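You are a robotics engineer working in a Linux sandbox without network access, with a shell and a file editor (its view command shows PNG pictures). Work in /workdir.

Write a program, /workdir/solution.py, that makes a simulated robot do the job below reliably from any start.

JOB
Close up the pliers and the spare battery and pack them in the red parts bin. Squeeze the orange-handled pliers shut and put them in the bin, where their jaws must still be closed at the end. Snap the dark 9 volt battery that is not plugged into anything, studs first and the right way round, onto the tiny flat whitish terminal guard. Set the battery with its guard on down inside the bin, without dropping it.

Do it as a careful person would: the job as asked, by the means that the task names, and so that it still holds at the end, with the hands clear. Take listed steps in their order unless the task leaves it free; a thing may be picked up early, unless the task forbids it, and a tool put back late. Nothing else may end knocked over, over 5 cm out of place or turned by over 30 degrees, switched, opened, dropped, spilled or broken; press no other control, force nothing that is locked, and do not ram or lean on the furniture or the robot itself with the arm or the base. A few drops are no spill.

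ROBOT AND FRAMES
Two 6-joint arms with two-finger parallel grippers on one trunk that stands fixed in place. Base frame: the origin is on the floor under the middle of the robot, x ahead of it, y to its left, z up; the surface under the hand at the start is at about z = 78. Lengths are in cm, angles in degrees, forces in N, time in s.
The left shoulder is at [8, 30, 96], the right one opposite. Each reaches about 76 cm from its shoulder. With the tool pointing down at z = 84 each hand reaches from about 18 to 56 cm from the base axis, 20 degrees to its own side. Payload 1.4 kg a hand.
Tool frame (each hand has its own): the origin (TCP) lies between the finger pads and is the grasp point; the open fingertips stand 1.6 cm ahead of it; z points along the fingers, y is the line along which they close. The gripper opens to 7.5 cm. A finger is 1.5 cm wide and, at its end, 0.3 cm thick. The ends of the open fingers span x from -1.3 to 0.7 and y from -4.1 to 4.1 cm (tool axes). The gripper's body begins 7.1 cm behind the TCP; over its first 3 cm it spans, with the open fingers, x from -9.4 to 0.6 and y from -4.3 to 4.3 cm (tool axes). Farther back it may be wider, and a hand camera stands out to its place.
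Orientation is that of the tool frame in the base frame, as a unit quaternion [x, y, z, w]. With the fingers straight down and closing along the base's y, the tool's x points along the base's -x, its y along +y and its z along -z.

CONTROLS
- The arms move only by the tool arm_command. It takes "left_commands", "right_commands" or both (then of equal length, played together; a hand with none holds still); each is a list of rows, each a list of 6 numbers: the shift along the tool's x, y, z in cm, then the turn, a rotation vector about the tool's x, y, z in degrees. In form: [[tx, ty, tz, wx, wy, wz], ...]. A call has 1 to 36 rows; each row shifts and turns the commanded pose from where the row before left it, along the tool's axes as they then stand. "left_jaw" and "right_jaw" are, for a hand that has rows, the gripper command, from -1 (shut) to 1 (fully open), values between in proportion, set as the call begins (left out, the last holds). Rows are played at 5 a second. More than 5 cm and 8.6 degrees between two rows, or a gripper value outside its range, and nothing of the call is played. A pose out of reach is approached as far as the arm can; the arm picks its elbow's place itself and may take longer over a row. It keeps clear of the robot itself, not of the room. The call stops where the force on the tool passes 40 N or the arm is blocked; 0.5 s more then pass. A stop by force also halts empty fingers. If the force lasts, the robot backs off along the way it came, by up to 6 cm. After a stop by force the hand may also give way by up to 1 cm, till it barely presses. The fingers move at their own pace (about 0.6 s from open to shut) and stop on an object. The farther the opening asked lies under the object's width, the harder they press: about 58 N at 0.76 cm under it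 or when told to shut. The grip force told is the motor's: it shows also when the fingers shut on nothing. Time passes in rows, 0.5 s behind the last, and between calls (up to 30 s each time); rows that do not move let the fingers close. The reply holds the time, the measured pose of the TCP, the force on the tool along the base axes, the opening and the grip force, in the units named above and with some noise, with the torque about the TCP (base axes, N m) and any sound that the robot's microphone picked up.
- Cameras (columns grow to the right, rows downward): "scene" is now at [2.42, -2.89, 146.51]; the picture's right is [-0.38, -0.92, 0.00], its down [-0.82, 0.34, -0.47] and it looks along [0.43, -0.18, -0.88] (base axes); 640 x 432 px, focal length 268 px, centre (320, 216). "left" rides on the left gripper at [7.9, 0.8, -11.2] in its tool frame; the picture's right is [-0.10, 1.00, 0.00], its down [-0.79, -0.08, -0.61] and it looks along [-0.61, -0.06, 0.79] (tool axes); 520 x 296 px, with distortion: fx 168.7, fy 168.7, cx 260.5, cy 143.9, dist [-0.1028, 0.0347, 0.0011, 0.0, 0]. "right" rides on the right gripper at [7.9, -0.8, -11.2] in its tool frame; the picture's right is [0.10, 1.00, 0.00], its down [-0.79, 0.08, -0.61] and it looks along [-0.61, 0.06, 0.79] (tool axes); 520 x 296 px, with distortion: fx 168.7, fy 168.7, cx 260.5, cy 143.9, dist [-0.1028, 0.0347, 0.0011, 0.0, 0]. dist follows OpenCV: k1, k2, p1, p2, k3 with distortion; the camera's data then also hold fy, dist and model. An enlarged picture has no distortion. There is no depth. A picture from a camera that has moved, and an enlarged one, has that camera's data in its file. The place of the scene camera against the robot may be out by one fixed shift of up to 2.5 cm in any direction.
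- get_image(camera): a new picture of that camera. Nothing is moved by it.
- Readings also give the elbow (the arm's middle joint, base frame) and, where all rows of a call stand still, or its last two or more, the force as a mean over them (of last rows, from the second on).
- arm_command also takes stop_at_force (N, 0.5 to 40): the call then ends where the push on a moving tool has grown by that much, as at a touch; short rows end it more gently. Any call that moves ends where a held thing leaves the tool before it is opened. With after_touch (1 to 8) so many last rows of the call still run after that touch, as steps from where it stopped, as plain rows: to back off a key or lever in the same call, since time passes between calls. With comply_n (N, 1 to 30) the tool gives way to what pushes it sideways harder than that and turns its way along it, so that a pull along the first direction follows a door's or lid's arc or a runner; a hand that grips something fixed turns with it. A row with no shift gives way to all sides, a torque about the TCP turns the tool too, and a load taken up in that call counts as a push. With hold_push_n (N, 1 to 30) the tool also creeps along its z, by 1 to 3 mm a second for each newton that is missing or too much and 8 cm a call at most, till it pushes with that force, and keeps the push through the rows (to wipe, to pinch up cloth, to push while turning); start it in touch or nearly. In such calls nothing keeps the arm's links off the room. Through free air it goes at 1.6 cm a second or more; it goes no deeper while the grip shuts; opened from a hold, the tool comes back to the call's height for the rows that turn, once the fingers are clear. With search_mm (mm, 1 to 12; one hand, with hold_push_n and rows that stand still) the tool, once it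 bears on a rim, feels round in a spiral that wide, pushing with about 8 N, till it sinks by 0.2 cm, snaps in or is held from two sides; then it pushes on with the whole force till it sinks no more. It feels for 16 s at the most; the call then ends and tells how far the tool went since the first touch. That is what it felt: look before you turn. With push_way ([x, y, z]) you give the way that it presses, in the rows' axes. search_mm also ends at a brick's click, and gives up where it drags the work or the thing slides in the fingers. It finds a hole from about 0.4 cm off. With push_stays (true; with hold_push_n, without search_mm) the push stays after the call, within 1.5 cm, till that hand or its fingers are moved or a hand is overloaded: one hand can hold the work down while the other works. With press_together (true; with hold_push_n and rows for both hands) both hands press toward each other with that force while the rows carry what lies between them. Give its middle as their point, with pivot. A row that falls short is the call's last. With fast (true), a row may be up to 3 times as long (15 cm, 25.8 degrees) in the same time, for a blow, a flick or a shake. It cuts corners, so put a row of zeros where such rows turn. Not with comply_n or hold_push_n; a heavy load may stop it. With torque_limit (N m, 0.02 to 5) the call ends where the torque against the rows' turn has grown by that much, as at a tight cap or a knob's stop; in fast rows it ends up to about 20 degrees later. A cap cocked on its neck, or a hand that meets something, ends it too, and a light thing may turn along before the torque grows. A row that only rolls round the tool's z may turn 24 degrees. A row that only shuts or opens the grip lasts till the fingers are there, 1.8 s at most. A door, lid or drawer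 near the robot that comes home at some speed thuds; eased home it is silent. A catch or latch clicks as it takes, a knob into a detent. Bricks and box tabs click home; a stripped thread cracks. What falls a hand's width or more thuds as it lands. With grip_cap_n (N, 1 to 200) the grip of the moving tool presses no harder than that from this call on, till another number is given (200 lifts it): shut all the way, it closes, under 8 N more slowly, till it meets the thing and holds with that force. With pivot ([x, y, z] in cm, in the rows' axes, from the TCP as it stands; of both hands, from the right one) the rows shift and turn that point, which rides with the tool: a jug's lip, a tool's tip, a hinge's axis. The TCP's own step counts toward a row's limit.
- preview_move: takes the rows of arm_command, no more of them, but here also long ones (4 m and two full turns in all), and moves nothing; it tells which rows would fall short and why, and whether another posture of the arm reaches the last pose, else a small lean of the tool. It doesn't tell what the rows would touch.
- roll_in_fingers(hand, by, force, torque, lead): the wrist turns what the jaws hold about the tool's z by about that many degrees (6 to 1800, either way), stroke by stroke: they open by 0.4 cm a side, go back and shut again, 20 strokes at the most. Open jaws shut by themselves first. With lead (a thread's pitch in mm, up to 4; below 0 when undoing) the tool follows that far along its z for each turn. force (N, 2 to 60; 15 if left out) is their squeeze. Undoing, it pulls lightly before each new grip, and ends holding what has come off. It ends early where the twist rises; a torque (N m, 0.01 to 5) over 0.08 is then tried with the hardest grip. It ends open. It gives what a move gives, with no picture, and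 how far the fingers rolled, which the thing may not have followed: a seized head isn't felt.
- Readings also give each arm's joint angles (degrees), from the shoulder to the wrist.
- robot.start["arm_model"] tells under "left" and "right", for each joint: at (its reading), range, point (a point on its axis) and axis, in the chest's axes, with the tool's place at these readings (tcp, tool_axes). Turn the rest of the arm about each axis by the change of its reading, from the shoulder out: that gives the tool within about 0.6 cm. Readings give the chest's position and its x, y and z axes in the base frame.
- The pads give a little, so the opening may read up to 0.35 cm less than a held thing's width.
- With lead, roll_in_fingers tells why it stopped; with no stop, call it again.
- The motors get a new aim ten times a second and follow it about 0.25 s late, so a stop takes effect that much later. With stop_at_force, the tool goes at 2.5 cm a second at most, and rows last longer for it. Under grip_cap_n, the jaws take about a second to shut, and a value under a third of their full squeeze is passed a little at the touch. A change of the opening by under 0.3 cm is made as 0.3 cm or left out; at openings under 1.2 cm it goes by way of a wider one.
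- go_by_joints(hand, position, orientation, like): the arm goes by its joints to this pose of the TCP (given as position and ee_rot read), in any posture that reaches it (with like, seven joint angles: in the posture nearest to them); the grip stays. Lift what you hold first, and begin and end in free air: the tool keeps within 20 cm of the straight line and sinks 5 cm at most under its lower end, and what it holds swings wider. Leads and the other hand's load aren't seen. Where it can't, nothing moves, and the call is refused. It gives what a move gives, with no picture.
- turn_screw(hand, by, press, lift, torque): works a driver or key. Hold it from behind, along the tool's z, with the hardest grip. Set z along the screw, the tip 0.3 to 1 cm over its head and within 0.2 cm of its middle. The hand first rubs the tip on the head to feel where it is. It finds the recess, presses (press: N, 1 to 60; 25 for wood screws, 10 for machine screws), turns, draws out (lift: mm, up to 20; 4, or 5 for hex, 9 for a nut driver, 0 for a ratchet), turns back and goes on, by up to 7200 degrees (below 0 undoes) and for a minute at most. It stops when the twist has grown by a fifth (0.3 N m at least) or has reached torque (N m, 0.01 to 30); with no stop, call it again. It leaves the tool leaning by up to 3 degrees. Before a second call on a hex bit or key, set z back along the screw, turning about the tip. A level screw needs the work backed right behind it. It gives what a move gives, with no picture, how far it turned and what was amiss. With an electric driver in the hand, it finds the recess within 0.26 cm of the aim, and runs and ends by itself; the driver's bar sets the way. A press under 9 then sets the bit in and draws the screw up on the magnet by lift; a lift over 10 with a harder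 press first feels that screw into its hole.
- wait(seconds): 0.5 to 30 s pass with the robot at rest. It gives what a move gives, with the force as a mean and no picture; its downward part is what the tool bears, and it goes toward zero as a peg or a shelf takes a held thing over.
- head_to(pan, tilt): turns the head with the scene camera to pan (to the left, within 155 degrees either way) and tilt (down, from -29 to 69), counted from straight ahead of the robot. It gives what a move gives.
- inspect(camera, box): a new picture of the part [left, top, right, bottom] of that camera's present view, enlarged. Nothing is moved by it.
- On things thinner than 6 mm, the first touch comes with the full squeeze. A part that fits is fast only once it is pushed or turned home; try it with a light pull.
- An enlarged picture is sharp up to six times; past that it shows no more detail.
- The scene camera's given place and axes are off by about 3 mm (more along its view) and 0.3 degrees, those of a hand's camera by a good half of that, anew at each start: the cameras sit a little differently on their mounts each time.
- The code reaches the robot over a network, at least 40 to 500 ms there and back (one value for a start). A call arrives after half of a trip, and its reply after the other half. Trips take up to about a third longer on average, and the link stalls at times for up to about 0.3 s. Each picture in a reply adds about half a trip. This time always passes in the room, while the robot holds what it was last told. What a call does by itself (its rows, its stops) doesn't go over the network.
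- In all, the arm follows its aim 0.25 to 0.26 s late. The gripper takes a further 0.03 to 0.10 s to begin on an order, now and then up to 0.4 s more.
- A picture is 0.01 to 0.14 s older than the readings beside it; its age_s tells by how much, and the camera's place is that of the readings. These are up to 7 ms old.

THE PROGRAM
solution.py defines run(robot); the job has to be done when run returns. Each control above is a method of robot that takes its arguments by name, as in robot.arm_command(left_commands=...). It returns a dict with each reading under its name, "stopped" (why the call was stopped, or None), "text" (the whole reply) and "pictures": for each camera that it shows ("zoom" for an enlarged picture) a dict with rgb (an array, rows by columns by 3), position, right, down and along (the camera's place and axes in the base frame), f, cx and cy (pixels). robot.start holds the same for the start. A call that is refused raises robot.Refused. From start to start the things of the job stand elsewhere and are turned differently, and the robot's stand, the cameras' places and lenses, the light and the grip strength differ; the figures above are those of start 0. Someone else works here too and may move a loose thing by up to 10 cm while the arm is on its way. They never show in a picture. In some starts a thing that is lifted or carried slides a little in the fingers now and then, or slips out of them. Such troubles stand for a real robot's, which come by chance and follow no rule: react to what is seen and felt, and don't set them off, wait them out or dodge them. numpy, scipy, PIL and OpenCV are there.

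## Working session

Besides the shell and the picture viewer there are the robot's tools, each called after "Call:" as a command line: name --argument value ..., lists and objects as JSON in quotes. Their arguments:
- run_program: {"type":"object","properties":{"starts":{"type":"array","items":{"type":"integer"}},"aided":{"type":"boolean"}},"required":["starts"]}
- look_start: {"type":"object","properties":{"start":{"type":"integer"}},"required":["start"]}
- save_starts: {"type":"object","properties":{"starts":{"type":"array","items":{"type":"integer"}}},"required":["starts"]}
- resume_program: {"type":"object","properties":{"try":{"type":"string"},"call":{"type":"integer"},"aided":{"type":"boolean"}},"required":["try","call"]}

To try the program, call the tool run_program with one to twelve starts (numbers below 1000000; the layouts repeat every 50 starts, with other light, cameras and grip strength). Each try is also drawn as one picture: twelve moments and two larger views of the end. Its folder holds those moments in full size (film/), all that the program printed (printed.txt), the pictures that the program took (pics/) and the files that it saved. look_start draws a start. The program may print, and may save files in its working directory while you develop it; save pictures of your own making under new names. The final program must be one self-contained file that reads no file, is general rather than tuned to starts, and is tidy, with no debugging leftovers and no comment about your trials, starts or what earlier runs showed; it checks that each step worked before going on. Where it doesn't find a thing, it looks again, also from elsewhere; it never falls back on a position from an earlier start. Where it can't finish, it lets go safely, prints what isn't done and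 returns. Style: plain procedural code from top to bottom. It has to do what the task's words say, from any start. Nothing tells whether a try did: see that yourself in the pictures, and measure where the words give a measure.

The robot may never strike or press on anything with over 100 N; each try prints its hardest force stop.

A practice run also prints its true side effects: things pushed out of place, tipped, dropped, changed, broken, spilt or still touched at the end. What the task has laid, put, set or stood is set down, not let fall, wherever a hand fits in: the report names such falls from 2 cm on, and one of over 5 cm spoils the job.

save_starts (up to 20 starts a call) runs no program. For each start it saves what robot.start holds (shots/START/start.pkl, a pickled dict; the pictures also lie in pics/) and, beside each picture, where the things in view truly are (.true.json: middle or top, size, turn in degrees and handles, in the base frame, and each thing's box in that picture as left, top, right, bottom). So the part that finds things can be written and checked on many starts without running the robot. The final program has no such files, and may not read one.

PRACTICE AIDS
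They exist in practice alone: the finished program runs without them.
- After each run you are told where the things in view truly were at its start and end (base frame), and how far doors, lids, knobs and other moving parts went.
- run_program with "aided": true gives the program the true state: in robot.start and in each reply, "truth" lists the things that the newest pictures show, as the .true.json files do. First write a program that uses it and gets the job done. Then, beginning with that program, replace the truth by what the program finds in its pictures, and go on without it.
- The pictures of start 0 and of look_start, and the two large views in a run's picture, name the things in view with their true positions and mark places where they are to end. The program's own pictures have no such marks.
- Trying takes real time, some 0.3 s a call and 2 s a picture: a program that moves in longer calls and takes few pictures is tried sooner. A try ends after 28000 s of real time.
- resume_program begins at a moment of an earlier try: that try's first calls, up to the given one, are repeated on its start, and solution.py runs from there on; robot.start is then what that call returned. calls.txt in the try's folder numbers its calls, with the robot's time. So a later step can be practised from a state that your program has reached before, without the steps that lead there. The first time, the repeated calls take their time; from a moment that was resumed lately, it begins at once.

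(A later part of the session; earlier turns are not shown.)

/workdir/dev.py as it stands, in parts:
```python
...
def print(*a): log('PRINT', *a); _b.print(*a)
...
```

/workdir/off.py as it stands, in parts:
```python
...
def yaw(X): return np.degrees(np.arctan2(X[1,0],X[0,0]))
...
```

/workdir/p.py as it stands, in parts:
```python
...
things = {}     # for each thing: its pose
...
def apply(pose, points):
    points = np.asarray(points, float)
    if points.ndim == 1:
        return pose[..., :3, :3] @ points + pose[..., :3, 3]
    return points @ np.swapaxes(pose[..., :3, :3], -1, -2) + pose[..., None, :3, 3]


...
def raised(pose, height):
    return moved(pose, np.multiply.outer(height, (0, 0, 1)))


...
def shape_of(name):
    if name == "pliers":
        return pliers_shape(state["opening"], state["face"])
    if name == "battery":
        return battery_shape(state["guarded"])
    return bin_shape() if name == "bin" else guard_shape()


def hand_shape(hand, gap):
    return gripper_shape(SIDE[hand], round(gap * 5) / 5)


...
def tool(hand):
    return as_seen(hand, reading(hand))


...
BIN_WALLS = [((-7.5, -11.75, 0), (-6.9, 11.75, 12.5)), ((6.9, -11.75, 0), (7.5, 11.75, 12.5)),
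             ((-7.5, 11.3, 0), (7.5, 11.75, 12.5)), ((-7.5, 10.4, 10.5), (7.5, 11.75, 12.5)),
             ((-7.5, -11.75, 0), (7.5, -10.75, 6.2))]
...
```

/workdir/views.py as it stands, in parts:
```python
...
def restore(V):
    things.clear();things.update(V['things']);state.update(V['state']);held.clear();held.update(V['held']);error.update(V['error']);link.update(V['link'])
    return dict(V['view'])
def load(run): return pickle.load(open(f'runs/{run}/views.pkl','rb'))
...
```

```bash
cd /workdir && cp -r src bak/src_c8 && cat dev.py && cat lg.sh sm.sh && ./sm.sh 034 | head -120
```

```text
# ================================================================ development hooks
import pickle as _pickle, time as _time, copy as _copy, builtins as _b, traceback as _tb
np.set_printoptions(precision=2, suppress=True, linewidth=190)
_LOG = open('log.txt', 'w'); _T = {}; _N = [0]; _C = {}
_NAMES = {'bin': 'red parts bin', 'battery': 'spare 9 volt battery', 'guard': 'battery terminal guard', 'pliers': 'orange combination pliers'}
def log(*a): _b.print(f"[{link.get('clock', 0):.0f}]", *a, file=_LOG, flush=True)
def print(*a): log('PRINT', *a); _b.print(*a)
def _yaw(X): return float(np.degrees(np.arctan2(X[1, 0], X[0, 0])))
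def _d(X): return f"{X[:3, 3]} y{_yaw(X):.1f} t{np.degrees(np.arccos(np.clip(X[2, 2], -1, 1))):.1f}"
def _tr(n):
    t = _T.get(_NAMES[n], {}); s = f"{t.get('centre')} y{t.get('yaw')} t{t.get('tilt')}"
    if n == 'pliers' and 'pliers handle' in _T: s += f" pivot {_T['pliers handle'].get('pivot')} open {_T['pliers handle'].get('now')}"
    return s
class _Robot:
    def __init__(s, r): s.r = r; s.start = r.start; s.Refused = r.Refused; s.see(r.start)
    def see(s, reply):
        for t in reply.get('truth', []): _T[t['name']] = t
        return reply
    def __getattr__(s, k):
        def call(**kw):
            t = _time.time(); r = s.see(getattr(s.r, k)(**kw)); _N[0] += 1
            _C.setdefault(k, []).append(_time.time() - t)
            odd = [l for l in r.get('text', '').split('\n') if not l.startswith(('left_', 'right_', 'clock', 'chest', 'head pan', 'truth')) and 'joints allow' not in l and 'stops so far' not in l and k != 'inspect']
            if odd: log('  text', _N[0], ' | '.join(odd)[:300])
            if r.get('stopped') or r.get('heard'): log('  !!', k, _N[0], r.get('stopped'), r.get('heard'))
            return r
        return call
_views = []
def _snapshot(view, tag):
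    _views.append({'tag': tag, 'view': {k: v for k, v in view.items() if isinstance(k, str)}, 'things': _copy.deepcopy(things), 'state': {k: v for k, v in state.items() if k != 'free'},
                   'held': _copy.deepcopy(held), 'error': _copy.deepcopy(error), 'T': _copy.deepcopy({k: v for k, v in _T.items() if k in _NAMES.values() or k == 'pliers handle'}),
                   'link': {k: v for k, v in link.items() if k not in ('robot', 'pictures', 'truth', 'arm_model')}, 'call': _N[0]})
_picture = picture
def picture(camera, points, margin=0.0):
    v = _picture(camera, points, margin); _snapshot(v, camera); v['n'] = len(_views) - 1
    return v
_fit = fit
def fit(view, name, pose, spread, prior=None, axes=ON_TABLE, about=None):
    share, out = _fit(view, name, pose, spread, prior, axes, about)
    if 'n' in view: _views[view['n']].setdefault('fits', []).append((name, share, out, state['opening'], state['guarded']))
    if view['camera'] != 'scene': log(f"   fit #{view.get('n')} {view['camera']} {name} {share:.2f} moved {difference(pose, out)[0]} {difference(pose, out)[1]}")
    return share, out
def _wrap(name, after=None, before=None):
    f = globals()[name]
    def g(*a, **k):
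        if before: log(name, before(*a, **k))
        r = f(*a, **k)
        if after: log(name, '->', after(r, *a, **k))
        return r
    globals()[name] = g
_err = lambda h: f"err {error[h][0]} {rotation_vector(error[h][1])}"
_wrap('look_out', lambda r, *a: f"{r[0]} {tool(r[0])[:3, 3]} shown {r[1].sum():.0f}")
_wrap('find', lambda r, v, n, l: f"{n} {_d(things[n]) if n in things else None} share {max([f[1] for f in _views[-1].get('fits', [])[-3 if n == 'pliers' else -1:]] or [0]):.2f} open {state['opening']} head {state['head error']:.2f} TRUE {_tr(n)}")
_wrap('sight_bin', lambda r, h, *a: f"{h} {r} {_err(h)}")
_wrap('look', lambda r, h, n, *a, **k: f"{h} {n} {_d(things[n])} {_err(h)} TRUE {_tr(n)}")
_wrap('check_grip', lambda r: f"slid {r:.2f} gap {held['gap']} in tool {held['pose'][:3, 3]} now {_d(things[held['name']])} TRUE {_tr(held['name'])}")
_wrap('route', lambda r, h, g: f"{h} to {g[:3, 3]} q {joints(h, g)[0][0].round()} least {r[1]:.2f} top {r[0][:, 2, 3].max():.0f} call {_N[0]}")
_wrap('lower', lambda r, h, g, *a, **k: f"{h} height {r:.2f} off {difference(g, tool(h))[0]} {difference(g, tool(h))[1]} F {link[h + '_contact_force']}")
_wrap('set_gap', lambda r, h, g, *a, **k: f"{h} {g:.1f}: {gap_of(h)} force {link[h + '_gripper_force']}")
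_wrap('choose', lambda r, n, *a, **k: f"{n} {r[0]} width {r[2]} grip z {r[1][:3, 2]} goal {_d(r[3])} final {r[4]}")
_wrap('misfit', lambda r, h: f"h {h:.2f} off {r[0][:2]} yaw {r[1][2]:.1f} F {link[held['hand'] + '_contact_force']} TRUE {_tr('battery')} {_tr('guard')}")
_wrap('press', lambda r, *a: f"{state['guarded']}")
_wrap('check_guard', lambda r: f"{state['guarded']} {[(f[0], round(f[1], 2)) for f in _views[-1]['fits']]}")
_play = play
def play(hand, way):
    try: _play(hand, way)
    finally:
        if _V[0]: log(f"     c {tool(hand)[:3, 3]} r {difference(_V[1], tool(hand))[1]} F {link[hand + '_contact_force']} gap {gap_of(hand)} strain {strain(hand)} ")
_V = [0, None]
def _verbose(name):
    f = globals()[name]
    def g(h, goal, *a, **k):
        _V[:] = 1, goal if goal.ndim == 2 else tool(h); log(name, 'goal', _V[1][:3, 3])
        try: return f(h, goal, *a, **k)
        finally: _V[0] = 0
    globals()[name] = g
_verbose('press'); _verbose('lower')
_run = globals().get('run')
def run(robot):
    t0 = _time.time()
    try: (globals().get('experiment') or _run)(_Robot(robot))
    except Exception: log(_tb.format_exc()); _b.print(_tb.format_exc())
    finally:
        log('END calls', _N[0], 'real', round(_time.time() - t0), 'cpu', round(_time.process_time()), {k: (len(v), round(float(np.mean(v)), 2)) for k, v in _C.items()})
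        for n in _NAMES: log('  truth', n, _tr(n))
        _pickle.dump(_views, open('views.pkl', 'wb'))
def resume(robot, run, call):
    V = [v for v in _pickle.load(open(f'/workdir/runs/{run}/views.pkl', 'rb')) if v['call'] <= call][-1]
    link['robot'] = robot; note(robot.start); note(robot.wait(seconds=0.5))
    things.update(V['things']); state.update(V['state']); held.update(V['held']); error.update(V['error']); note({})
    for hand in SIDE:
        aim[hand] = wanted[hand] = reading(hand)
        cameras[hand] = dict(as_view(robot.get_image(camera=hand)["pictures"][hand], inv(reading(hand))), camera=hand)
    cameras["scene"] = dict(as_view(robot.get_image(camera="scene")["pictures"]["scene"], np.eye(4)), camera="scene")
    map_free_table(picture("scene", GRID.reshape(-1, 3)))
#!/bin/bash
# lg.sh run from_time [to_time] [v]
grep -v "text [0-9]* [a-z]* joints allow" runs/$1/log.txt | awk -v a=$2 -v b=${3:-9999} '{t=substr($1,2)+0; if (t>=a && t<=b) print}' | { if [ "$4" = v ]; then cat; else grep -v "fit #\|     c \|lower goal\|sight_bin\|set_gap"; fi; } | sed 's/  */ /g' | cut -c1-${W:-210}
#!/bin/bash
# sm.sh run : one summary per start
for d in runs/$1_start*; do echo "== ${d#runs/}: $(grep -c . $d/log.txt) lines, $(grep 'END calls' $d/log.txt | cut -c1-40)"; grep "PRINT\|Traceback\|Error\|!!\|MISS\|choose" $d/log.txt | sed 's/  */ /g; s/choose -> //; s/grip z.*goal/goal/' | cut -c1-${W:-110}; done
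== 034_start29: 216 lines, [260] END calls 198 real 322 cpu 23 {'he
[56] pliers left width 6.5 goal [63.54 -9.46 79.32] y-68.1 t10.5 final True
[99] pliers left width 6.37 goal [64.6 -9.17 79.85] y-62.1 t12.8 final True
[150] PRINT Trouble: the left hand was held up.
[155] PRINT Trouble: the left hand was held up.
[160] PRINT Trouble: the left hand was held up.
[165] PRINT Trouble: the left hand was held up.
[171] PRINT Trouble: the left hand was held up.
[176] PRINT Trouble: the left hand was held up.
[180] PRINT Trouble: the left hand was held up.
[186] PRINT Trouble: the left hand was held up.
[191] PRINT Trouble: the left hand was held up.
[197] PRINT Trouble: the left hand was held up.
[202] PRINT Trouble: the left hand was held up.
[206] PRINT Trouble: the left hand was held up.
[210] PRINT Trouble: the left hand was held up.
[215] PRINT Trouble: the left hand was held up.
[221] PRINT Trouble: the left arm is at the end of its reach.
[226] PRINT Trouble: the left hand was held up.
[231] PRINT Trouble: the left hand was held up.
[236] PRINT Trouble: the left hand was held up.
[241] PRINT Trouble: the left hand was held up.
[246] PRINT Trouble: the left hand was held up.
[246] pliers left width 6.33 goal [ 46.96 -22.33 78. ] y-60.0 t0.0 final True
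[258] !! arm_command 198 stopped in row 1 (left hand): the arm was blocked (hand on something outside); the co
[260] PRINT Trouble: stopped in row 1 (left hand): the arm was blocked (hand on something outside); the comman
[260] PRINT Not done: the pliers are not packed shut; the guard is not on the battery; the battery is not pack
== 034_start30: 1374 lines, [1526] END calls 950 real 1899 cpu 507 {
[53] pliers right width 6.5 goal [ 61.71 -16.12 79.2 ] y-86.3 t15.6 final True
[79] pliers right width 6.41 goal [ 60.92 -16.08 79. ] y-85.2 t10.3 final True
[222] battery left width 2.6 goal [48. 15. 78.] y-30.0 t0.0 final False
[259] battery left width 2.52 goal [51. 15. 78.] y-30.0 t0.0 final False
[274] battery left width 2.52 goal [42. 6. 78.] y150.0 t0.0 final False
[315] battery left width 2.6 goal [36.41 12.14 78.6 ] y56.4 t0.0 final True
[348] battery left width 2.52 goal [36.41 12.14 78.6 ] y56.4 t0.0 final True
[386] MISS [-0.19 0.14] offset [0 0] drift [0. 0.]
[399] MISS [ 0.06 -0.04] offset [0 0] drift [-0.07 0.05]
[401] !! arm_command 333 None snap
[418] battery left width 2.52 goal [36. 9. 78.4] y60.0 t0.0 final False
[453] battery right width 1.7 goal [ 56.32 -18.82 78.99] y-0.5 t6.5 final True
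[496] battery right width 1.62 goal [ 56.31 -19.06 79.01] y-0.1 t7.1 final True
[565] PRINT Trouble: no hand has room to move the battery.
[602] PRINT Trouble: no hand has room to move the battery.
[631] PRINT Trouble: no hand has room to move the battery.
[737] PRINT Trouble: the battery cannot be found.
[793] PRINT Trouble: no hand has room to move the battery.
[829] PRINT Trouble: no hand has room to move the battery.
[865] PRINT Trouble: no hand has room to move the battery.
[981] PRINT Trouble: the battery cannot be found.
[1014] PRINT Trouble: no hand has room to move the battery.
[1056] PRINT Trouble: no hand has room to move the battery.
[1098] PRINT Trouble: no hand has room to move the battery.
[1221] PRINT Trouble: the battery cannot be found.
[1255] PRINT Trouble: no hand has room to squeeze the pliers.
[1324] PRINT Trouble: no hand has room to move the battery.
[1369] PRINT Trouble: no hand has room to move the battery.
[1488] PRINT Trouble: the battery cannot be found.
[1526] PRINT Trouble: no hand has room to move the battery.
[1526] PRINT Not done: the battery is not packed.
== 034_start32: 574 lines, [652] END calls 488 real 833 cpu 109 {'h
[51] pliers right width 6.5 goal [ 46.43 -15.71 79.24] y-85.6 t4.1 final True
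[90] pliers right width 6.47 goal [ 44.96 -15.62 78.96] y-84.8 t10.0 final True
[196] guard left width 2.0 goal [33. 6. 78.] y-60.0 t0.0 final True
[240] guard left width 1.93 goal [33. 6. 78.] y-60.0 t0.0 final True
[268] battery left width 2.6 goal [33.15 5.65 78.6 ] y-60.1 t0.0 final True
[298] battery left width 2.52 goal [33.15 5.65 78.6 ] y-60.1 t0.0 final True
[316] battery left width 2.52 goal [33.15 5.65 78.6 ] y-60.1 t0.0 final True
[352] MISS [0.2 0.06] offset [0 0] drift [0. 0.]
[365] MISS [-0.18 0.23] offset [0 0] drift [0.07 0.02]
[376] MISS [ 0.08 -0.23] offset [0 0] drift [0.01 0.1 ]
[395] MISS [0.02 0. ] offset [0 0] drift [0.04 0.02]
[397] !! arm_command 320 None snap
[416] battery left width 2.52 goal [24. 12. 78.4] y-120.0 t0.0 final False
[454] battery right width 2.6 goal [ 41.51 -17.99 78.86] y88.8 t2.2 final True
[499] battery right width 2.52 goal [ 41.51 -18.04 78.99] y92.5 t6.5 final True
[521] battery right width 2.52 goal [ 49.93 -17.39 79. ] y-157.2 t7.3 final True
[652] PRINT Done.
== 034_start33: 912 lines, [863] END calls 589 real 1064 cpu 216 {'
[51] pliers right width 6.5 goal [ 61.91 -14.03 78.77] y-88.3 t12.9 final True
[88] pliers right width 6.47 goal [ 61.98 -13.99 79.07] y-88.0 t13.7 final True
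[253] battery left width 2.6 goal [53.55 10.86 78.6 ] y-41.3 t0.0 final True
[288] battery left width 2.55 goal [53.55 10.86 78.6 ] y-41.3 t0.0 final True
[305] battery left width 2.55 goal [53.55 10.86 78.6 ] y-41.3 t0.0 final True
[345] MISS [ 0.01 -0. ] offset [0 0] drift [0. 0.]
[348] !! arm_command 277 None snap
[367] battery left width 2.52 goal [36. 12. 78.4] y-150.0 t0.0 final False
[404] battery right width 1.7 goal [ 56.92 -17.4 78.93] y-173.3 t4.5 final True
[451] battery right width 1.65 goal [ 57.75 -16.51 78.93] y-172.5 t4.9 final True
[571] PRINT Trouble: no hand has room to move the battery.
[608] PRINT Trouble: no hand has room to move the battery.
[742] PRINT Trouble: no hand has room to move the battery.
[863] PRINT Done.
== 034_start34: 449 lines, [508] END calls 460 real 628 cpu 60 {'he
[52] pliers right width 6.5 goal [ 51.75 -21.11 79.65] y-75.1 t5.9 final True
[83] pliers right width 6.39 goal [ 51.37 -21.24 79.59] y-74.6 t5.8 final True
[179] guard left width 3.0 goal [36. 0. 78.] y-60.0 t0.0 final True
[220] guard left width 2.91 goal [36. 0. 78.] y-60.0 t0.0 final True
[253] battery left width 2.6 goal [36.1 -0.34 78.6 ] y-55.5 t0.0 final True
[278] battery left width 2.52 goal [36.1 -0.34 78.6 ] y-55.5 t0.0 final True
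[296] battery left width 2.52 goal [36.1 -0.34 78.6 ] y-55.5 t0.0 final True
[327] MISS [ 0. -0.] offset [0 0] drift [0. 0.]
[330] !! arm_command 305 None snap
[347] battery left width 2.52 goal [30. 12. 78.4] y-120.0 t0.0 final False
[384] battery right width 2.6 goal [ 46.44 -21.8 78.96] y101.8 t5.2 final True
[426] battery right width 2.52 goal [ 45.66 -18.05 78.88] y101.7 t3.2 final True
[508] PRINT Done.
== 034_start35: 623 lines, [668] END calls 493 real 824 cpu 87 {'he
[58] pliers right width 6.5 goal [54.24 -5.11 78.95] y-86.6 t2.8 final True
[96] pliers right width 6.48 goal [54.76 -5.08 78.51] y-91.3 t5.5 final True
[227] guard left width 3.0 goal [42. 18. 78.] y-60.0 t0.0 final True
[268] guard left width 2.92 goal [42. 18. 78.] y-60.0 t0.0 final True
[305] battery left width 2.6 goal [42.15 18.01 78.6 ] y-61.2 t0.0 final True
[333] battery left width 2.56 goal [42.15 18.01 78.6 ] y-61.2 t0.0 final True
[352] battery left width 2.54 goal [42.15 18.01 78.6 ] y-61.2 t0.0 final True
[387] MISS [-0.29 0.24] offset [0 0] drift [0. 0.]
[407] MISS [ 0.18 -0. ] offset [0 0] drift [-0.1 0.08]
[427] MISS [0.03 0.01] offset [0 0] drift [-0.04 0.08]
[427] !! arm_command 329 None snap
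[446] battery left width 2.52 goal [30. 12. 78.4] y-30.0 t0.0 final False
[485] battery right width 1.7 goal [50.12 -7.11 79.05] y0.3 t8.6 final True
```

```bash
cd /workdir && cat off.py views.py t40.py t50.py t65.py t48.py; ls t*.py
```

```text
"""offline helpers"""
import json,time,pickle,sys
import p
from p import *
np.set_printoptions(precision=1,suppress=True,linewidth=190)
NAMES={'bin':'red parts bin','battery':'spare 9 volt battery','guard':'battery terminal guard'}
def truth_of(T):
    fl=lambda c,y:frame([c[0],c[1],78],turn('z',y))
    W={n:fl(T[k]['centre'],T[k]['yaw']) for n,k in NAMES.items() if k in T}
    if 'pliers handle' in T:W['pliers']=fl(T['pliers handle']['pivot'],T['orange combination pliers']['yaw']+15)
    return W
def truth(s):
    T={}
    for c in ('scene','left','right'):
        for t in json.load(open(f'shots/{s}/pics/000_{c}.true.json'))['things']: T[t['name']]=t
    return truth_of(T)
def reset():
    things.clear();held.clear();state.update({'opening':30,'face':1,'guarded':False,'head error':0.,'troubles':0})
    for h in SIDE: error[h]=(np.zeros(3),np.eye(3))
def yaw(X): return np.degrees(np.arctan2(X[1,0],X[0,0]))
def draw(view,name,pose,im=None,col=(0,255,0)):
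    im=view['rgb'].copy() if im is None else im
    for u in project(view,outline(view,name,pose)[0]): cv2.circle(im,(int(round(u[0])),int(round(u[1]))),1,col,-1)
    return im
def sheet(ims,cols,w=320,out='v/a.png'):
    ims=[cv2.resize(i,(w,int(w*0.62)),interpolation=cv2.INTER_AREA) for i in ims];ims+=[ims[0]*0]*(-len(ims)%cols)
    cv2.imwrite(out,np.vstack([np.hstack(ims[i:i+cols]) for i in range(0,len(ims),cols)])[...,::-1])
class Crop:
    def __init__(s,pics):s.pics=pics
    def inspect(s,camera,box):
        c=s.pics[camera];H,W=c['rgb'].shape[:2];k=min(W/(box[2]-box[0]),2.5)
        M=np.array([[k,0,-k*box[0]],[0,k,-k*box[1]]],float)
        return {'pictures':{'zoom':dict(c,rgb=cv2.warpAffine(c['rgb'],M,(int(k*(box[2]-box[0])),int(k*(box[3]-box[1]))),flags=cv2.INTER_CUBIC),f=c['f']*k,cx=k*(c['cx']-box[0]),cy=k*(c['cy']-box[1]))}}
"""python3 views.py run cols width [indices]  -> v/a.png with the last fit of each picture drawn"""
from off import *
def restore(V):
    things.clear();things.update(V['things']);state.update(V['state']);held.clear();held.update(V['held']);error.update(V['error']);link.update(V['link'])
    return dict(V['view'])
def load(run): return pickle.load(open(f'runs/{run}/views.pkl','rb'))
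if __name__=='__main__':
    ims=[]
    for run in sys.argv[1].split(','):
      Vs=load(run)
      for i in [int(a) for a in sys.argv[4:]] or range(len(Vs)):
        if i>=len(Vs):continue
        V=Vs[i];v=restore(V);im=v['rgb'].copy();tag=f"{run[-2:]}#{i} {V['tag']}"
        if V.get('fits'):
            n,sh,X,state['opening'],state['guarded']=max(V['fits'],key=lambda f:f[1]);draw(v,n,X,im);tag+=f" {n} {sh:.2f}"
        cv2.putText(im,tag,(4,22),0,0.7,(0,255,255),2);ims.append(im)
    sheet(ims,int(sys.argv[2]),int(sys.argv[3]))
from off import *
for s in range(int(sys.argv[1]),int(sys.argv[2])):
    st=pickle.load(open(f'shots/{s}/start.pkl','rb'));reset();link.update(st);link['robot']=Crop(st['pictures'])
    cameras['scene']=dict(as_view(st['pictures']['scene'],np.eye(4)),camera='scene')
    W=truth(s);t=time.time();line=f"{s}"
    seek('scene',['bin'],{})
    if 'bin' not in things: print(s,'NO BIN');continue
    seek('scene',['pliers','battery','guard'],{})
    off=things['bin'][:2,3]-W['bin'][:2,3]
    for n in ('bin','pliers','battery','guard'):
        if n not in things: line+=f" {n} MISSING";continue
        if n not in W: line+=f" {n} (no truth)";continue
        d=things[n][:2,3]-W[n][:2,3]-off;a=(yaw(things[n])-yaw(W[n])+180)%360-180
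        if n=='battery':a=(a+90)%180-90
        if norm(d)>0.8 or abs(a)>8: line+=f" {n} {d} {a:.0f}"
    print(line,state['opening'],state['face'],f"{time.time()-t:.0f}s",flush=True)
from views import *
import glob
np.set_printoptions(precision=1)
NM={'pliers':'orange combination pliers','battery':'spare 9 volt battery'}
for d in sorted(glob.glob('runs/029_start*')+glob.glob('runs/031_start*'))[int(sys.argv[1])::2]:
    Vs=load(d[5:]);mine=None;line=d[5:]
    for i,V in enumerate(Vs):
        F=V.get('fits',[]);H=V['held']
        if not H: mine=None;continue
        if not(F and V['tag']==H['hand'] and all(f[0]==H['name'] for f in F) and H['name']!='guard'):continue
        v=restore(V);n=H['name']
        if n=='pliers':
            if mine is None: mine=H['pose']@turned(np.eye(4),turn('z',4),np.array([-4,0.1,0.9]))
            held['pose']=mine
        note({});p.picture_of=lambda *a:v;t=time.time()
        s=p.check_grip();mine=held['pose'];X=things[n];T=V['T'][NM[n]]
        dy=(yaw(X)-T['yaw']+90)%180-90;dt=np.degrees(np.arccos(X[2,2]))-T['tilt']
        if n=='pliers' or s>0.4 or abs(dt)>4: line+=f"\n   #{i} {n[0]} slid {s:.1f} dyaw {dy:.0f} dtilt {dt:.0f} (true {T['tilt']}) {time.time()-t:.1f}s" if s>0.5 or abs(dt)>3 or abs(dy)>3 else ' .'
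    print(line,flush=True)
from views import *
Vs=load('033_start28')
for w,c in ((17,19),(25,27),(32,34)):
    v=restore(Vs[w]);close=dict(Vs[c]['view']);p.picture=lambda *a,**k:close
    t=time.time();find(v,'pliers',None);X=things.get('pliers')
    print(w,None if X is None else (X[:3,3],yaw(X)),state['opening'],state['face'],round(time.time()-t,1))
from views import *
ims=[];C={}
for a in sys.argv[1:]:
    run,i=a.split(':');Vs=C.get(run) or load(run.replace('_','_start'));C[run]=Vs;V=Vs[int(i)];v=restore(V)
    n=V['held']['name'];X=things[n]
    P,out,cues=outline(v,n,X);im=v['rgb'].copy()
    for u,c in zip(project(v,P),cues): cv2.circle(im,(int(u[0]),int(u[1])),1,{GREY:(0,255,255)}.get(c,(0,255,0)),-1)
    cv2.putText(im,f"{a} {n} {len(P)}",(4,22),0,0.7,(0,255,255),2);ims.append(im)
sheet(ims,3,530)
t1.py
t10.py
t11.py
t12.py
t13.py
t14.py
t15.py
t16.py
t17.py
t18.py
t19.py
t2.py
t20.py
t21.py
t22.py
t23.py
t24.py
t25.py
t26.py
t27.py
t28.py
t29.py
t3.py
t30.py
t31.py
t32.py
t33.py
t34.py
t35.py
t4.py
t40.py
t41.py
t42.py
t43.py
t44.py
t45.py
t46.py
t47.py
t48.py
t49.py
t5.py
t50.py
t51.py
t52.py
t53.py
t54.py
t55.py
t56.py
t57.py
t58.py
t59.py
t6.py
t60.py
t61.py
t62.py
t63.py
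t64.py
t65.py
t7.py
t8.py
t9.py
tab.py
top.py
tr.py
```

```bash
cd /workdir && ./lg.sh 034_start29 40 175 v | grep -v "fit #" | cut -c1-230 | head -70; ls runs/034_start29 runs/034_start29/film; grep -l "choose(" t*.py
```

```text
[40] c [ 41.5 -20.82 82.52] r [ 0.3 -1.18 -0.01] F [0.4, 0.0, 2.3] gap 5.81 strain [-0.32 0.01 -0.5 ] 
[41] c [ 40.89 -21. 81.88] r [-0.01 0.02 -0.08] F [-1.9, -0.8, 1.2] gap 5.81 strain [-0.24 0.07 -0.46] 
[42] c [ 40.88 -20.94 81.29] r [-0.01 0.19 -0.02] F [0.1, -0.7, 1.7] gap 5.81 strain [-0.16 0.06 -0.47] 
[43] c [ 40.98 -20.94 80.51] r [-0.01 0.02 -0.08] F [3.8, 1.7, 0.3] gap 5.81 strain [-0.18 0.05 -0.29] 
[44] c [ 41.09 -20.89 80.39] r [ 0.08 -0.22 -0.07] F [1.1, -0.1, 3.6] gap 5.81 strain [-0.31 -0.01 -0.47] 
[45] c [ 40.81 -21.01 79.89] r [-0.27 0.26 0.06] F [-2.7, -0.9, 1.0] gap 5.81 strain [-0.15 0.06 -0.27] 
[46] c [ 41.07 -20.9 79.78] r [ 0.09 -0.21 0.01] F [0.1, -0.1, 1.8] gap 5.81 strain [-0.26 0.01 -0.38] 
[47] c [ 40.91 -20.97 79.63] r [-0.01 -0.14 -0.07] F [0.8, -0.3, 1.3] gap 5.81 strain [-0.21 0.03 -0.33] 
[47] lower -> right height -0.05 off [-0.05 -0.02 -0.05] [-0.01 -0.14 -0.07] F [0.8, -0.3, 1.3]
[49] set_gap -> right 0.0: 2.34 force 50.0
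[52] set_gap -> right 3.9: 3.92 force 0.0
[56] look -> right pliers [ 40.52 -16.65 78. ] y-83.6 t0.0 err [ 0.44 -1.32 -0.65] [ 2.67 1.73 -0.49] TRUE [40.4, -11.8, 78.9] y-82.0 t0 pivot [39.7, -16.2, 78.9] open 0.0
[56] choose -> pliers left width 6.5 grip z [ 0.64 -0.04 -0.77] goal [63.54 -9.46 79.32] y-68.1 t10.5 final True
[56] route -> right to [ 36.44 -39.32 98.35] q [-25. -1. 105. 63. 33. -66.] least 3.44 top 98 call 44
[70] set_gap -> left 7.5: 7.49 force 0.2
[70] route -> left to [ 40.15 -12.01 83.61] q [-48. 42. 84. 21. -22. 33.] least 2.20 top 99 call 51
[82] sight_bin -> left True err [ 1.26 0.38 -0.92] [ 1.63 -0.8 -1.12]
[82] look -> left pliers [ 40.66 -16.09 78. ] y-84.0 t0.0 err [ 1.26 0.38 -0.91] [ 1.55 -0.81 -1.12] TRUE [40.4, -11.8, 78.9] y-82.0 t0 pivot [39.7, -16.2, 78.9] open 0.0
[84] look -> left pliers [ 40.64 -16.24 78. ] y-84.1 t0.0 err [ 1.26 0.39 -0.88] [ 1.48 -0.81 -1.12] TRUE [40.4, -11.8, 78.9] y-82.0 t0 pivot [39.7, -16.2, 78.9] open 0.0
[84] lower goal [ 40.31 -11.59 79.61]
[85] c [ 40.3 -11.43 81.98] r [0.36 0.2 0.31] F [-1.5, 2.5, 1.7] gap 7.49 strain [-0.1 -0.12 -0.53] 
[86] c [ 40.37 -11.72 81.35] r [-0.3 0.24 -0.06] F [-1.9, 1.7, 1.9] gap 7.49 strain [-0.16 0.01 -0.49] 
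[88] c [ 40.34 -11.78 80.92] r [-0.23 0.17 -0.03] F [-0.1, -0.2, 1.1] gap 7.49 strain [-0.19 0.19 -0.67] 
[89] c [ 40.35 -11.67 80.66] r [-0.15 0.24 -0.06] F [1.4, -0.3, 2.3] gap 7.49 strain [-0.22 0.27 -0.71] 
[90] c [ 40.22 -11.48 80.19] r [ 0.24 -0.14 -0.18] F [2.2, -1.6, 0.9] gap 7.49 strain [-0.12 0.16 -0.54] 
[90] c [ 40.24 -11.42 79.71] r [ 0.28 0.17 -0.03] F [-0.8, 0.8, 0.9] gap 7.49 strain [-0.06 -0. -0.36] 
[92] c [ 40.24 -11.55 79.65] r [ 0.21 0.04 -0.15] F [-2.9, 3.5, 1.6] gap 7.49 strain [ 0.01 -0.04 -0.39] 
[92] lower -> left height 0.04 off [-0.07 0.04 0.04] [ 0.21 0.04 -0.15] F [-2.9, 3.5, 1.6]
[94] set_gap -> left 0.0: 6.37 force 50.1
[99] check_grip -> slid 0.60 gap 6.37 in tool [-2.63 0.15 4.6 ] now [ 40.5 -16.32 81.51] y-82.8 t0.5 TRUE [40.3, -11.6, 82.4] y-81.0 t1 pivot [39.7, -16.0, 82.3] open -0.0
[99] choose -> pliers left width 6.37 grip z [ 0.63 -0.07 -0.77] goal [64.6 -9.17 79.85] y-62.1 t12.8 final True
[99] route -> left to [62.17 -4.69 85.3 ] q [-30. 67. 37. 33. -18. 32.] least 0.97 top 106 call 75
[104] sight_bin -> left False err [ 1.36 0.28 -0.89] [ 1.52 -0.87 -0.98]
[106] sight_bin -> left False err [ 1.41 0.22 -0.88] [ 1.66 -0.82 -0.83]
[108] sight_bin -> left False err [ 1.31 0.31 -0.9 ] [ 2.06 -0.36 -0.85]
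[110] sight_bin -> left False err [ 1.24 0.35 -0.95] [ 2.06 -0.26 -0.85]
[110] check_grip -> slid 0.21 gap 6.33 in tool [-2.68 0.12 4.55] now [64.42 -7.04 91.96] y-59.1 t18.3 TRUE [61.9, -3.0, 92.9] y-58.0 t17 pivot [63.2, -7.2, 92.9] open -0.0
[110] route -> left to [62.17 -4.69 85.3 ] q [-30. 66. 40. 31. -18. 32.] least 0.97 top 93 call 80
[116] sight_bin -> left True err [ 0.96 0.31 -0.88] [ 1.79 -0.08 -0.76]
[121] sight_bin -> left True err [ 0.87 0.31 -0.75] [ 1.33 -0.01 -0.63]
[125] sight_bin -> left False err [ 0.85 0.32 -0.76] [ 1.34 -0.02 -0.63]
[130] check_grip -> slid 0.09 gap 6.33 in tool [-2.61 0.13 4.54] now [64.87 -9.11 84.22] y-61.7 t13.3 TRUE [63.2, -4.5, 84.9] y-60.0 t13 pivot [64.2, -8.8, 85.0] open -0.0
[136] lower goal [62.26 -4.69 81.23]
[137] c [62.44 -4.82 85.65] r [-0.28 -0.62 0.05] F [8.3, -4.3, 8.4] gap 6.33 strain [-0.51 -1.14 -2.51] 
[138] c [62.36 -4.77 85.51] r [ 0.09 -0.16 -0.05] F [-12.6, 8.5, 7.6] gap 6.33 strain [-0.61 -1.09 -2.96] 
[139] c [62.4 -4.79 85.48] r [-0.2 -0.4 -0.11] F [-1.8, 2.0, 10.4] gap 6.33 strain [-0.75 -1.02 -3.52] 
[140] c [62.39 -4.78 85.39] r [-0.14 -0.41 0.08] F [-13.0, 8.2, 9.3] gap 6.33 strain [-0.88 -0.96 -4.02] 
[141] c [62.4 -4.73 85.27] r [ 0.28 -0.16 -0.11] F [0.7, -0.2, 11.3] gap 6.33 strain [-1.04 -0.94 -4.5 ] 
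[142] c [62.44 -4.7 85.21] r [ 0.28 -0.25 0.1 ] F [-2.6, 2.7, 10.6] gap 6.33 strain [-1.22 -0.96 -5.01] 
[143] c [62.48 -4.72 85.18] r [ 0.09 -0.45 0.15] F [3.7, -0.3, 14.8] gap 6.33 strain [-1.44 -0.96 -5.56] 
[144] c [62.16 -4.45 85.09] r [ 0.4 1.73 -0.34] F [-3.3, 2.7, 4.3] gap 6.33 strain [-1.09 -1.16 -2.89] 
[144] lower -> left height 3.95 off [-0.09 0.24 3.86] [ 0.4 1.73 -0.34] F [-3.3, 2.7, 4.3]
[150] PRINT Trouble: the left hand was held up.
[150] route -> left to [36.85 38.32 98.26] q [ 25. -1. 105. 63. -33. 66.] least 1.01 top 99 call 113
[155] PRINT Trouble: the left hand was held up.
[160] PRINT Trouble: the left hand was held up.
[165] PRINT Trouble: the left hand was held up.
[171] PRINT Trouble: the left hand was held up.
runs/034_start29:
calls.txt
film
film.png
log.txt
pics
printed.txt
solution.py
views.pkl

runs/034_start29/film:
00_0s.png
01_19s.png
02_37s.png
03_54s.png
04_73s.png
05_91s.png
06_116s.png
07_140s.png
08_165s.png
09_195s.png
10_230s.png
11_260s.png
t24.py
t29.py
t8.py
```

```bash
cd /workdir && ls -t t*.py | head -30 | xargs grep -l "goals_in_bin" ; cat ed.py build.sh
```

```text
t29.py
import re
def sub(f,a,b):
    f='src/'+f+'.py' if '.' not in f else f
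    s=open(f).read(); assert s.count(a)==1,(f,a,s.count(a)); open(f,'w').write(s.replace(a,b))
def func(f,name,new):
    f='src/'+f+'.py' if '.' not in f else f
    s=open(f).read(); m=re.search(r'^def '+name+r'\(.*?\n(?=\n\n|\Z)',s,re.S|re.M); assert m,name
    open(f,'w').write(s[:m.start()]+new.strip('\n')+'\n'+s[m.end():])
#!/bin/bash
# ./build.sh        -> p.py (the program) and solution.py (program + dev hooks [+ experiment file])
# ./build.sh final  -> solution.py = the program alone
cd /workdir; cat src/*.py > p.py
if [ "$1" = final ]; then cp p.py solution.py; else cat p.py dev.py $1 > solution.py; fi
```

```bash
cd /workdir && cat t29.py; echo ----; cat t24.py
```

```text
from t8 import *
def br(name,goals,onto=None):
    out=''
    for k in range(3):
        t=time.time()
        try:h,g,w,goal,final=choose(name,goals(name),onto)
        except Trouble as e: return out+' FAIL '+str(e)
        G=[(h,g,w,0)]
        here=rooms(name,things[name][None],G)[0,0];there=rooms(name,goal[None],G,onto,0.7)[0,0]
        own=distance(goal,shape_of(name)['points'],obstacles('left',name,onto))[0]
        out+=f" {'>' if k else ''}{h[0]} w{w:.1f} p{np.degrees(np.arccos(-g[2,2])):.0f} {here:.1f}/{there:.1f}/{own:.1f}"+(f" t{np.degrees(np.arccos(min(goal[2,2],1))):.0f}" if goals==goals_in_bin and final else '')
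        things[name]=goal
        if final:return out
    return out+' LOOP'
for s in range(int(sys.argv[1]),int(sys.argv[2])):
    setup(s);state['opening']=0;t=time.time()
    line=f"{s} P"+br('pliers',goals_in_bin)
    things['pliers']=levelled('pliers',things['pliers'])
    if ease_of_snapping(things["guard"][None])[0] < ease_of_snapping(goals_on_table("guard")[0]).max() - 0.15:
        line+=' |G'+br('guard',goals_for_guard)
    line+=' |S'+br('battery',goals_on_guard,'guard')
    things.pop('guard');state['guarded']=True;things['battery']=levelled('battery',things['battery'])
    line+=' |B'+br('battery',goals_in_bin)
    print(line,f"{time.time()-t:.0f}s",flush=True)
----
from t8 import *
for s in (3,4,10,11,14,23,28,29,34,37,39,1):
    setup(s);things.pop('pliers');t=time.time()
    now,best=ease_of_snapping(things["guard"][None])[0],ease_of_snapping(goals_on_table("guard")[0]).max()
    h,g,w,goal,final=choose('guard',goals_for_guard('guard'))
    print(s,f"now {now:.2f} best {best:.2f}",h,w,g[:3,2],things['guard'][:2,3],yaw(things['guard']).round(),'->',goal[:2,3],yaw(goal).round(),final,f"{ease_of_snapping(goal[None])[0]:.2f} {time.time()-t:.0f}s")
```

View /workdir/runs/034_start29/film/07_140s.png

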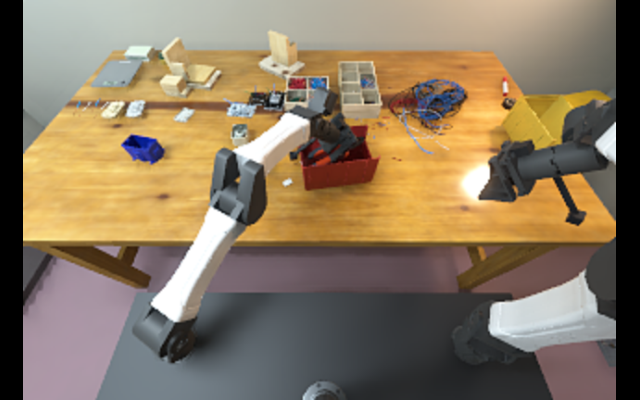

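```bash
cd /workdir && cat t8.py && cat > t66.py <<'EOF'
from views import *
def ortho(hand,T,gap,name=None,X=None):
    B=inv(things['bin']);ims=[]
    for a,b in ((0,1),(0,2),(1,2)):
        im=np.full((500,500,3),255,'u1');f=lambda P:np.round(np.c_[250+P[:,a]*10,(250 if b==1 else 420)-P[:,b]*10]).astype(int)
        for lo,hi in BIN_WALLS: u=f(np.array([lo,hi],float));cv2.rectangle(im,tuple(map(int,u[0])),tuple(map(int,u[1])),(255,0,0),1)
        for part in hand_shape(hand,gap)['pieces']:
            cv2.polylines(im,[cv2.convexHull(f(apply(B@T,part['corners'])))],True,(0,0,0),1)
        if name:
            for part in shape_of(name)['pieces']: cv2.polylines(im,[cv2.convexHull(f(apply(B@X,part['corners'])))],True,(255,140,0),1)
        ims.append(im)
    return np.hstack(ims)
if __name__=='__main__':
    Vs=load('034_start29');V=[v for v in Vs if v['link']['clock']<132][-1];restore(V)
    print(things['bin'][:3,3],yaw(things['bin']))
    T=tool('left');a=ortho('left',T,6.3,'pliers',things['pliers']);b=ortho('left',raised(T,-4),7,'pliers',raised(things['pliers'],-4))
    cv2.imwrite('v/a.png',np.vstack([a,b])[...,::-1])
EOF
./build.sh; python3 t66.py
```

```text
from off import *
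def setup(s):
    reset();things.update(truth(s));bx=round((things['battery'][0,3]+2))
    m=(GRID[...,0]>bx-27)&(GRID[...,0]<bx+8)
    state['free']=cv2.distanceTransform(m.astype('u1'),cv2.DIST_L2,5)/4
def desc(X):
    L=inv(things['bin'])@X
    return f"{L[:2,3]} y{yaw(L):.0f} t{np.degrees(np.arccos(min(L[2,2],1))):.0f}"
def bring(name,goals,left_out=()):
    out=''
    for k in range(3):
        t=time.time()
        try:h,g,w,goal,final=choose(name,goals(),left_out)
        except Trouble as e: return out+' FAIL '+str(e)
        G=[(h,g,w,0)]
        here=rooms(name,things[name][None],G)[0,0];there=rooms(name,goal[None],G,left_out,0.7)[0,0]
        own=distance(goal,shape_of(name)['points'],obstacles('left',name,*left_out))[0]
        out+=f" | {h[0]} w{w} p{np.degrees(np.arccos(-g[2,2])):.0f} {here:.1f}/{there:.1f}/{own:.1f} {desc(goal)} {time.time()-t:.0f}s"
        things[name]=goal
        if final:return out
    return out+' LOOP'
if __name__=='__main__':
  for s in range(int(sys.argv[1]),int(sys.argv[2])):
    setup(s)
    G=grips_of('jaws');r=rooms('pliers',things['pliers'][None],G)[:,0]
    line=f"{s} jaws {r.max():.1f}"
    state['opening']=0
    line+=' P'+bring('pliers',lambda:goals_in_bin('pliers'))
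    things['pliers']=levelled('pliers',things['pliers'])
    line+='\n     G %.1f snap %.1f'%(rooms('guard',things['guard'][None],grips_of('guard')).max(),rooms('battery',raised(things['guard'],0.6)[None],grips_of('battery'),('guard',),0).max())
    line+=' S'+bring('battery',lambda:(raised(things['guard'],0.6)[None],np.array([3.]),np.zeros(1)),('guard',))
    things.pop('guard');state['guarded']=True
    line+='\n     B'+bring('battery',lambda:goals_in_bin('battery'))
    print(line,flush=True)
[60.4 -5.2 78. ] -170.44278654771986
```

View /workdir/v/a.png

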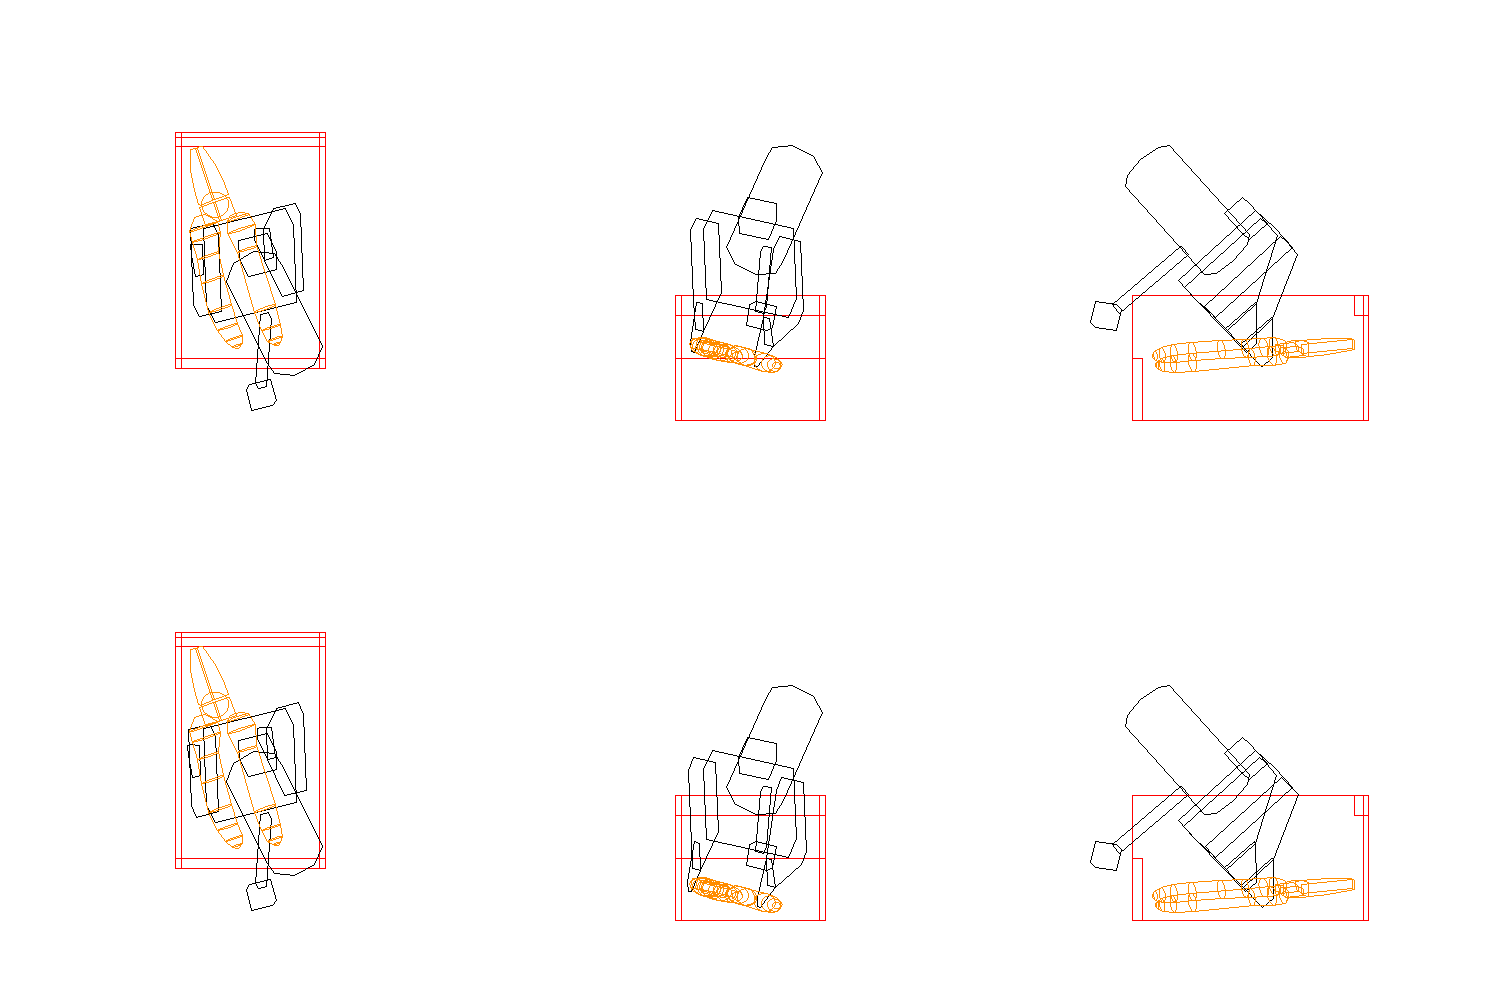

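```bash
cd /workdir && grep "find -> bin\|truth" runs/034_start29/log.txt | cut -c1-200; python3 - <<'EOF'
import cv2,numpy as np
ims=[cv2.resize(cv2.imread(f'runs/034_start29/film/{n}.png')[60:230,220:430],None,fx=2.4,fy=2.4,interpolation=cv2.INTER_CUBIC) for n in ('00_0s','05_91s','06_116s','07_140s','08_165s','11_260s')]
cv2.imwrite('v/a.png',np.vstack([np.hstack(ims[:3]),np.hstack(ims[3:])]))
EOF
```

```text
[10] find -> bin [60.43 -5.25 78.  ] y-170.4 t0.0 share 0.93 open 30 head -0.94 TRUE [59.1, -4.3, 84.2] y10.0 t0
[260]   truth bin [59.4, -15.8, 84.3] y19.0 t0
[260]   truth battery [58.0, 20.0, 80.3] y-90.0 t0
[260]   truth guard [53.8, 11.8, 78.3] y-54.0 t0
[260]   truth pliers [62.7, -8.9, 96.1] y-63.0 t76 pivot [63.1, -11.6, 99.7] open -0.0
```

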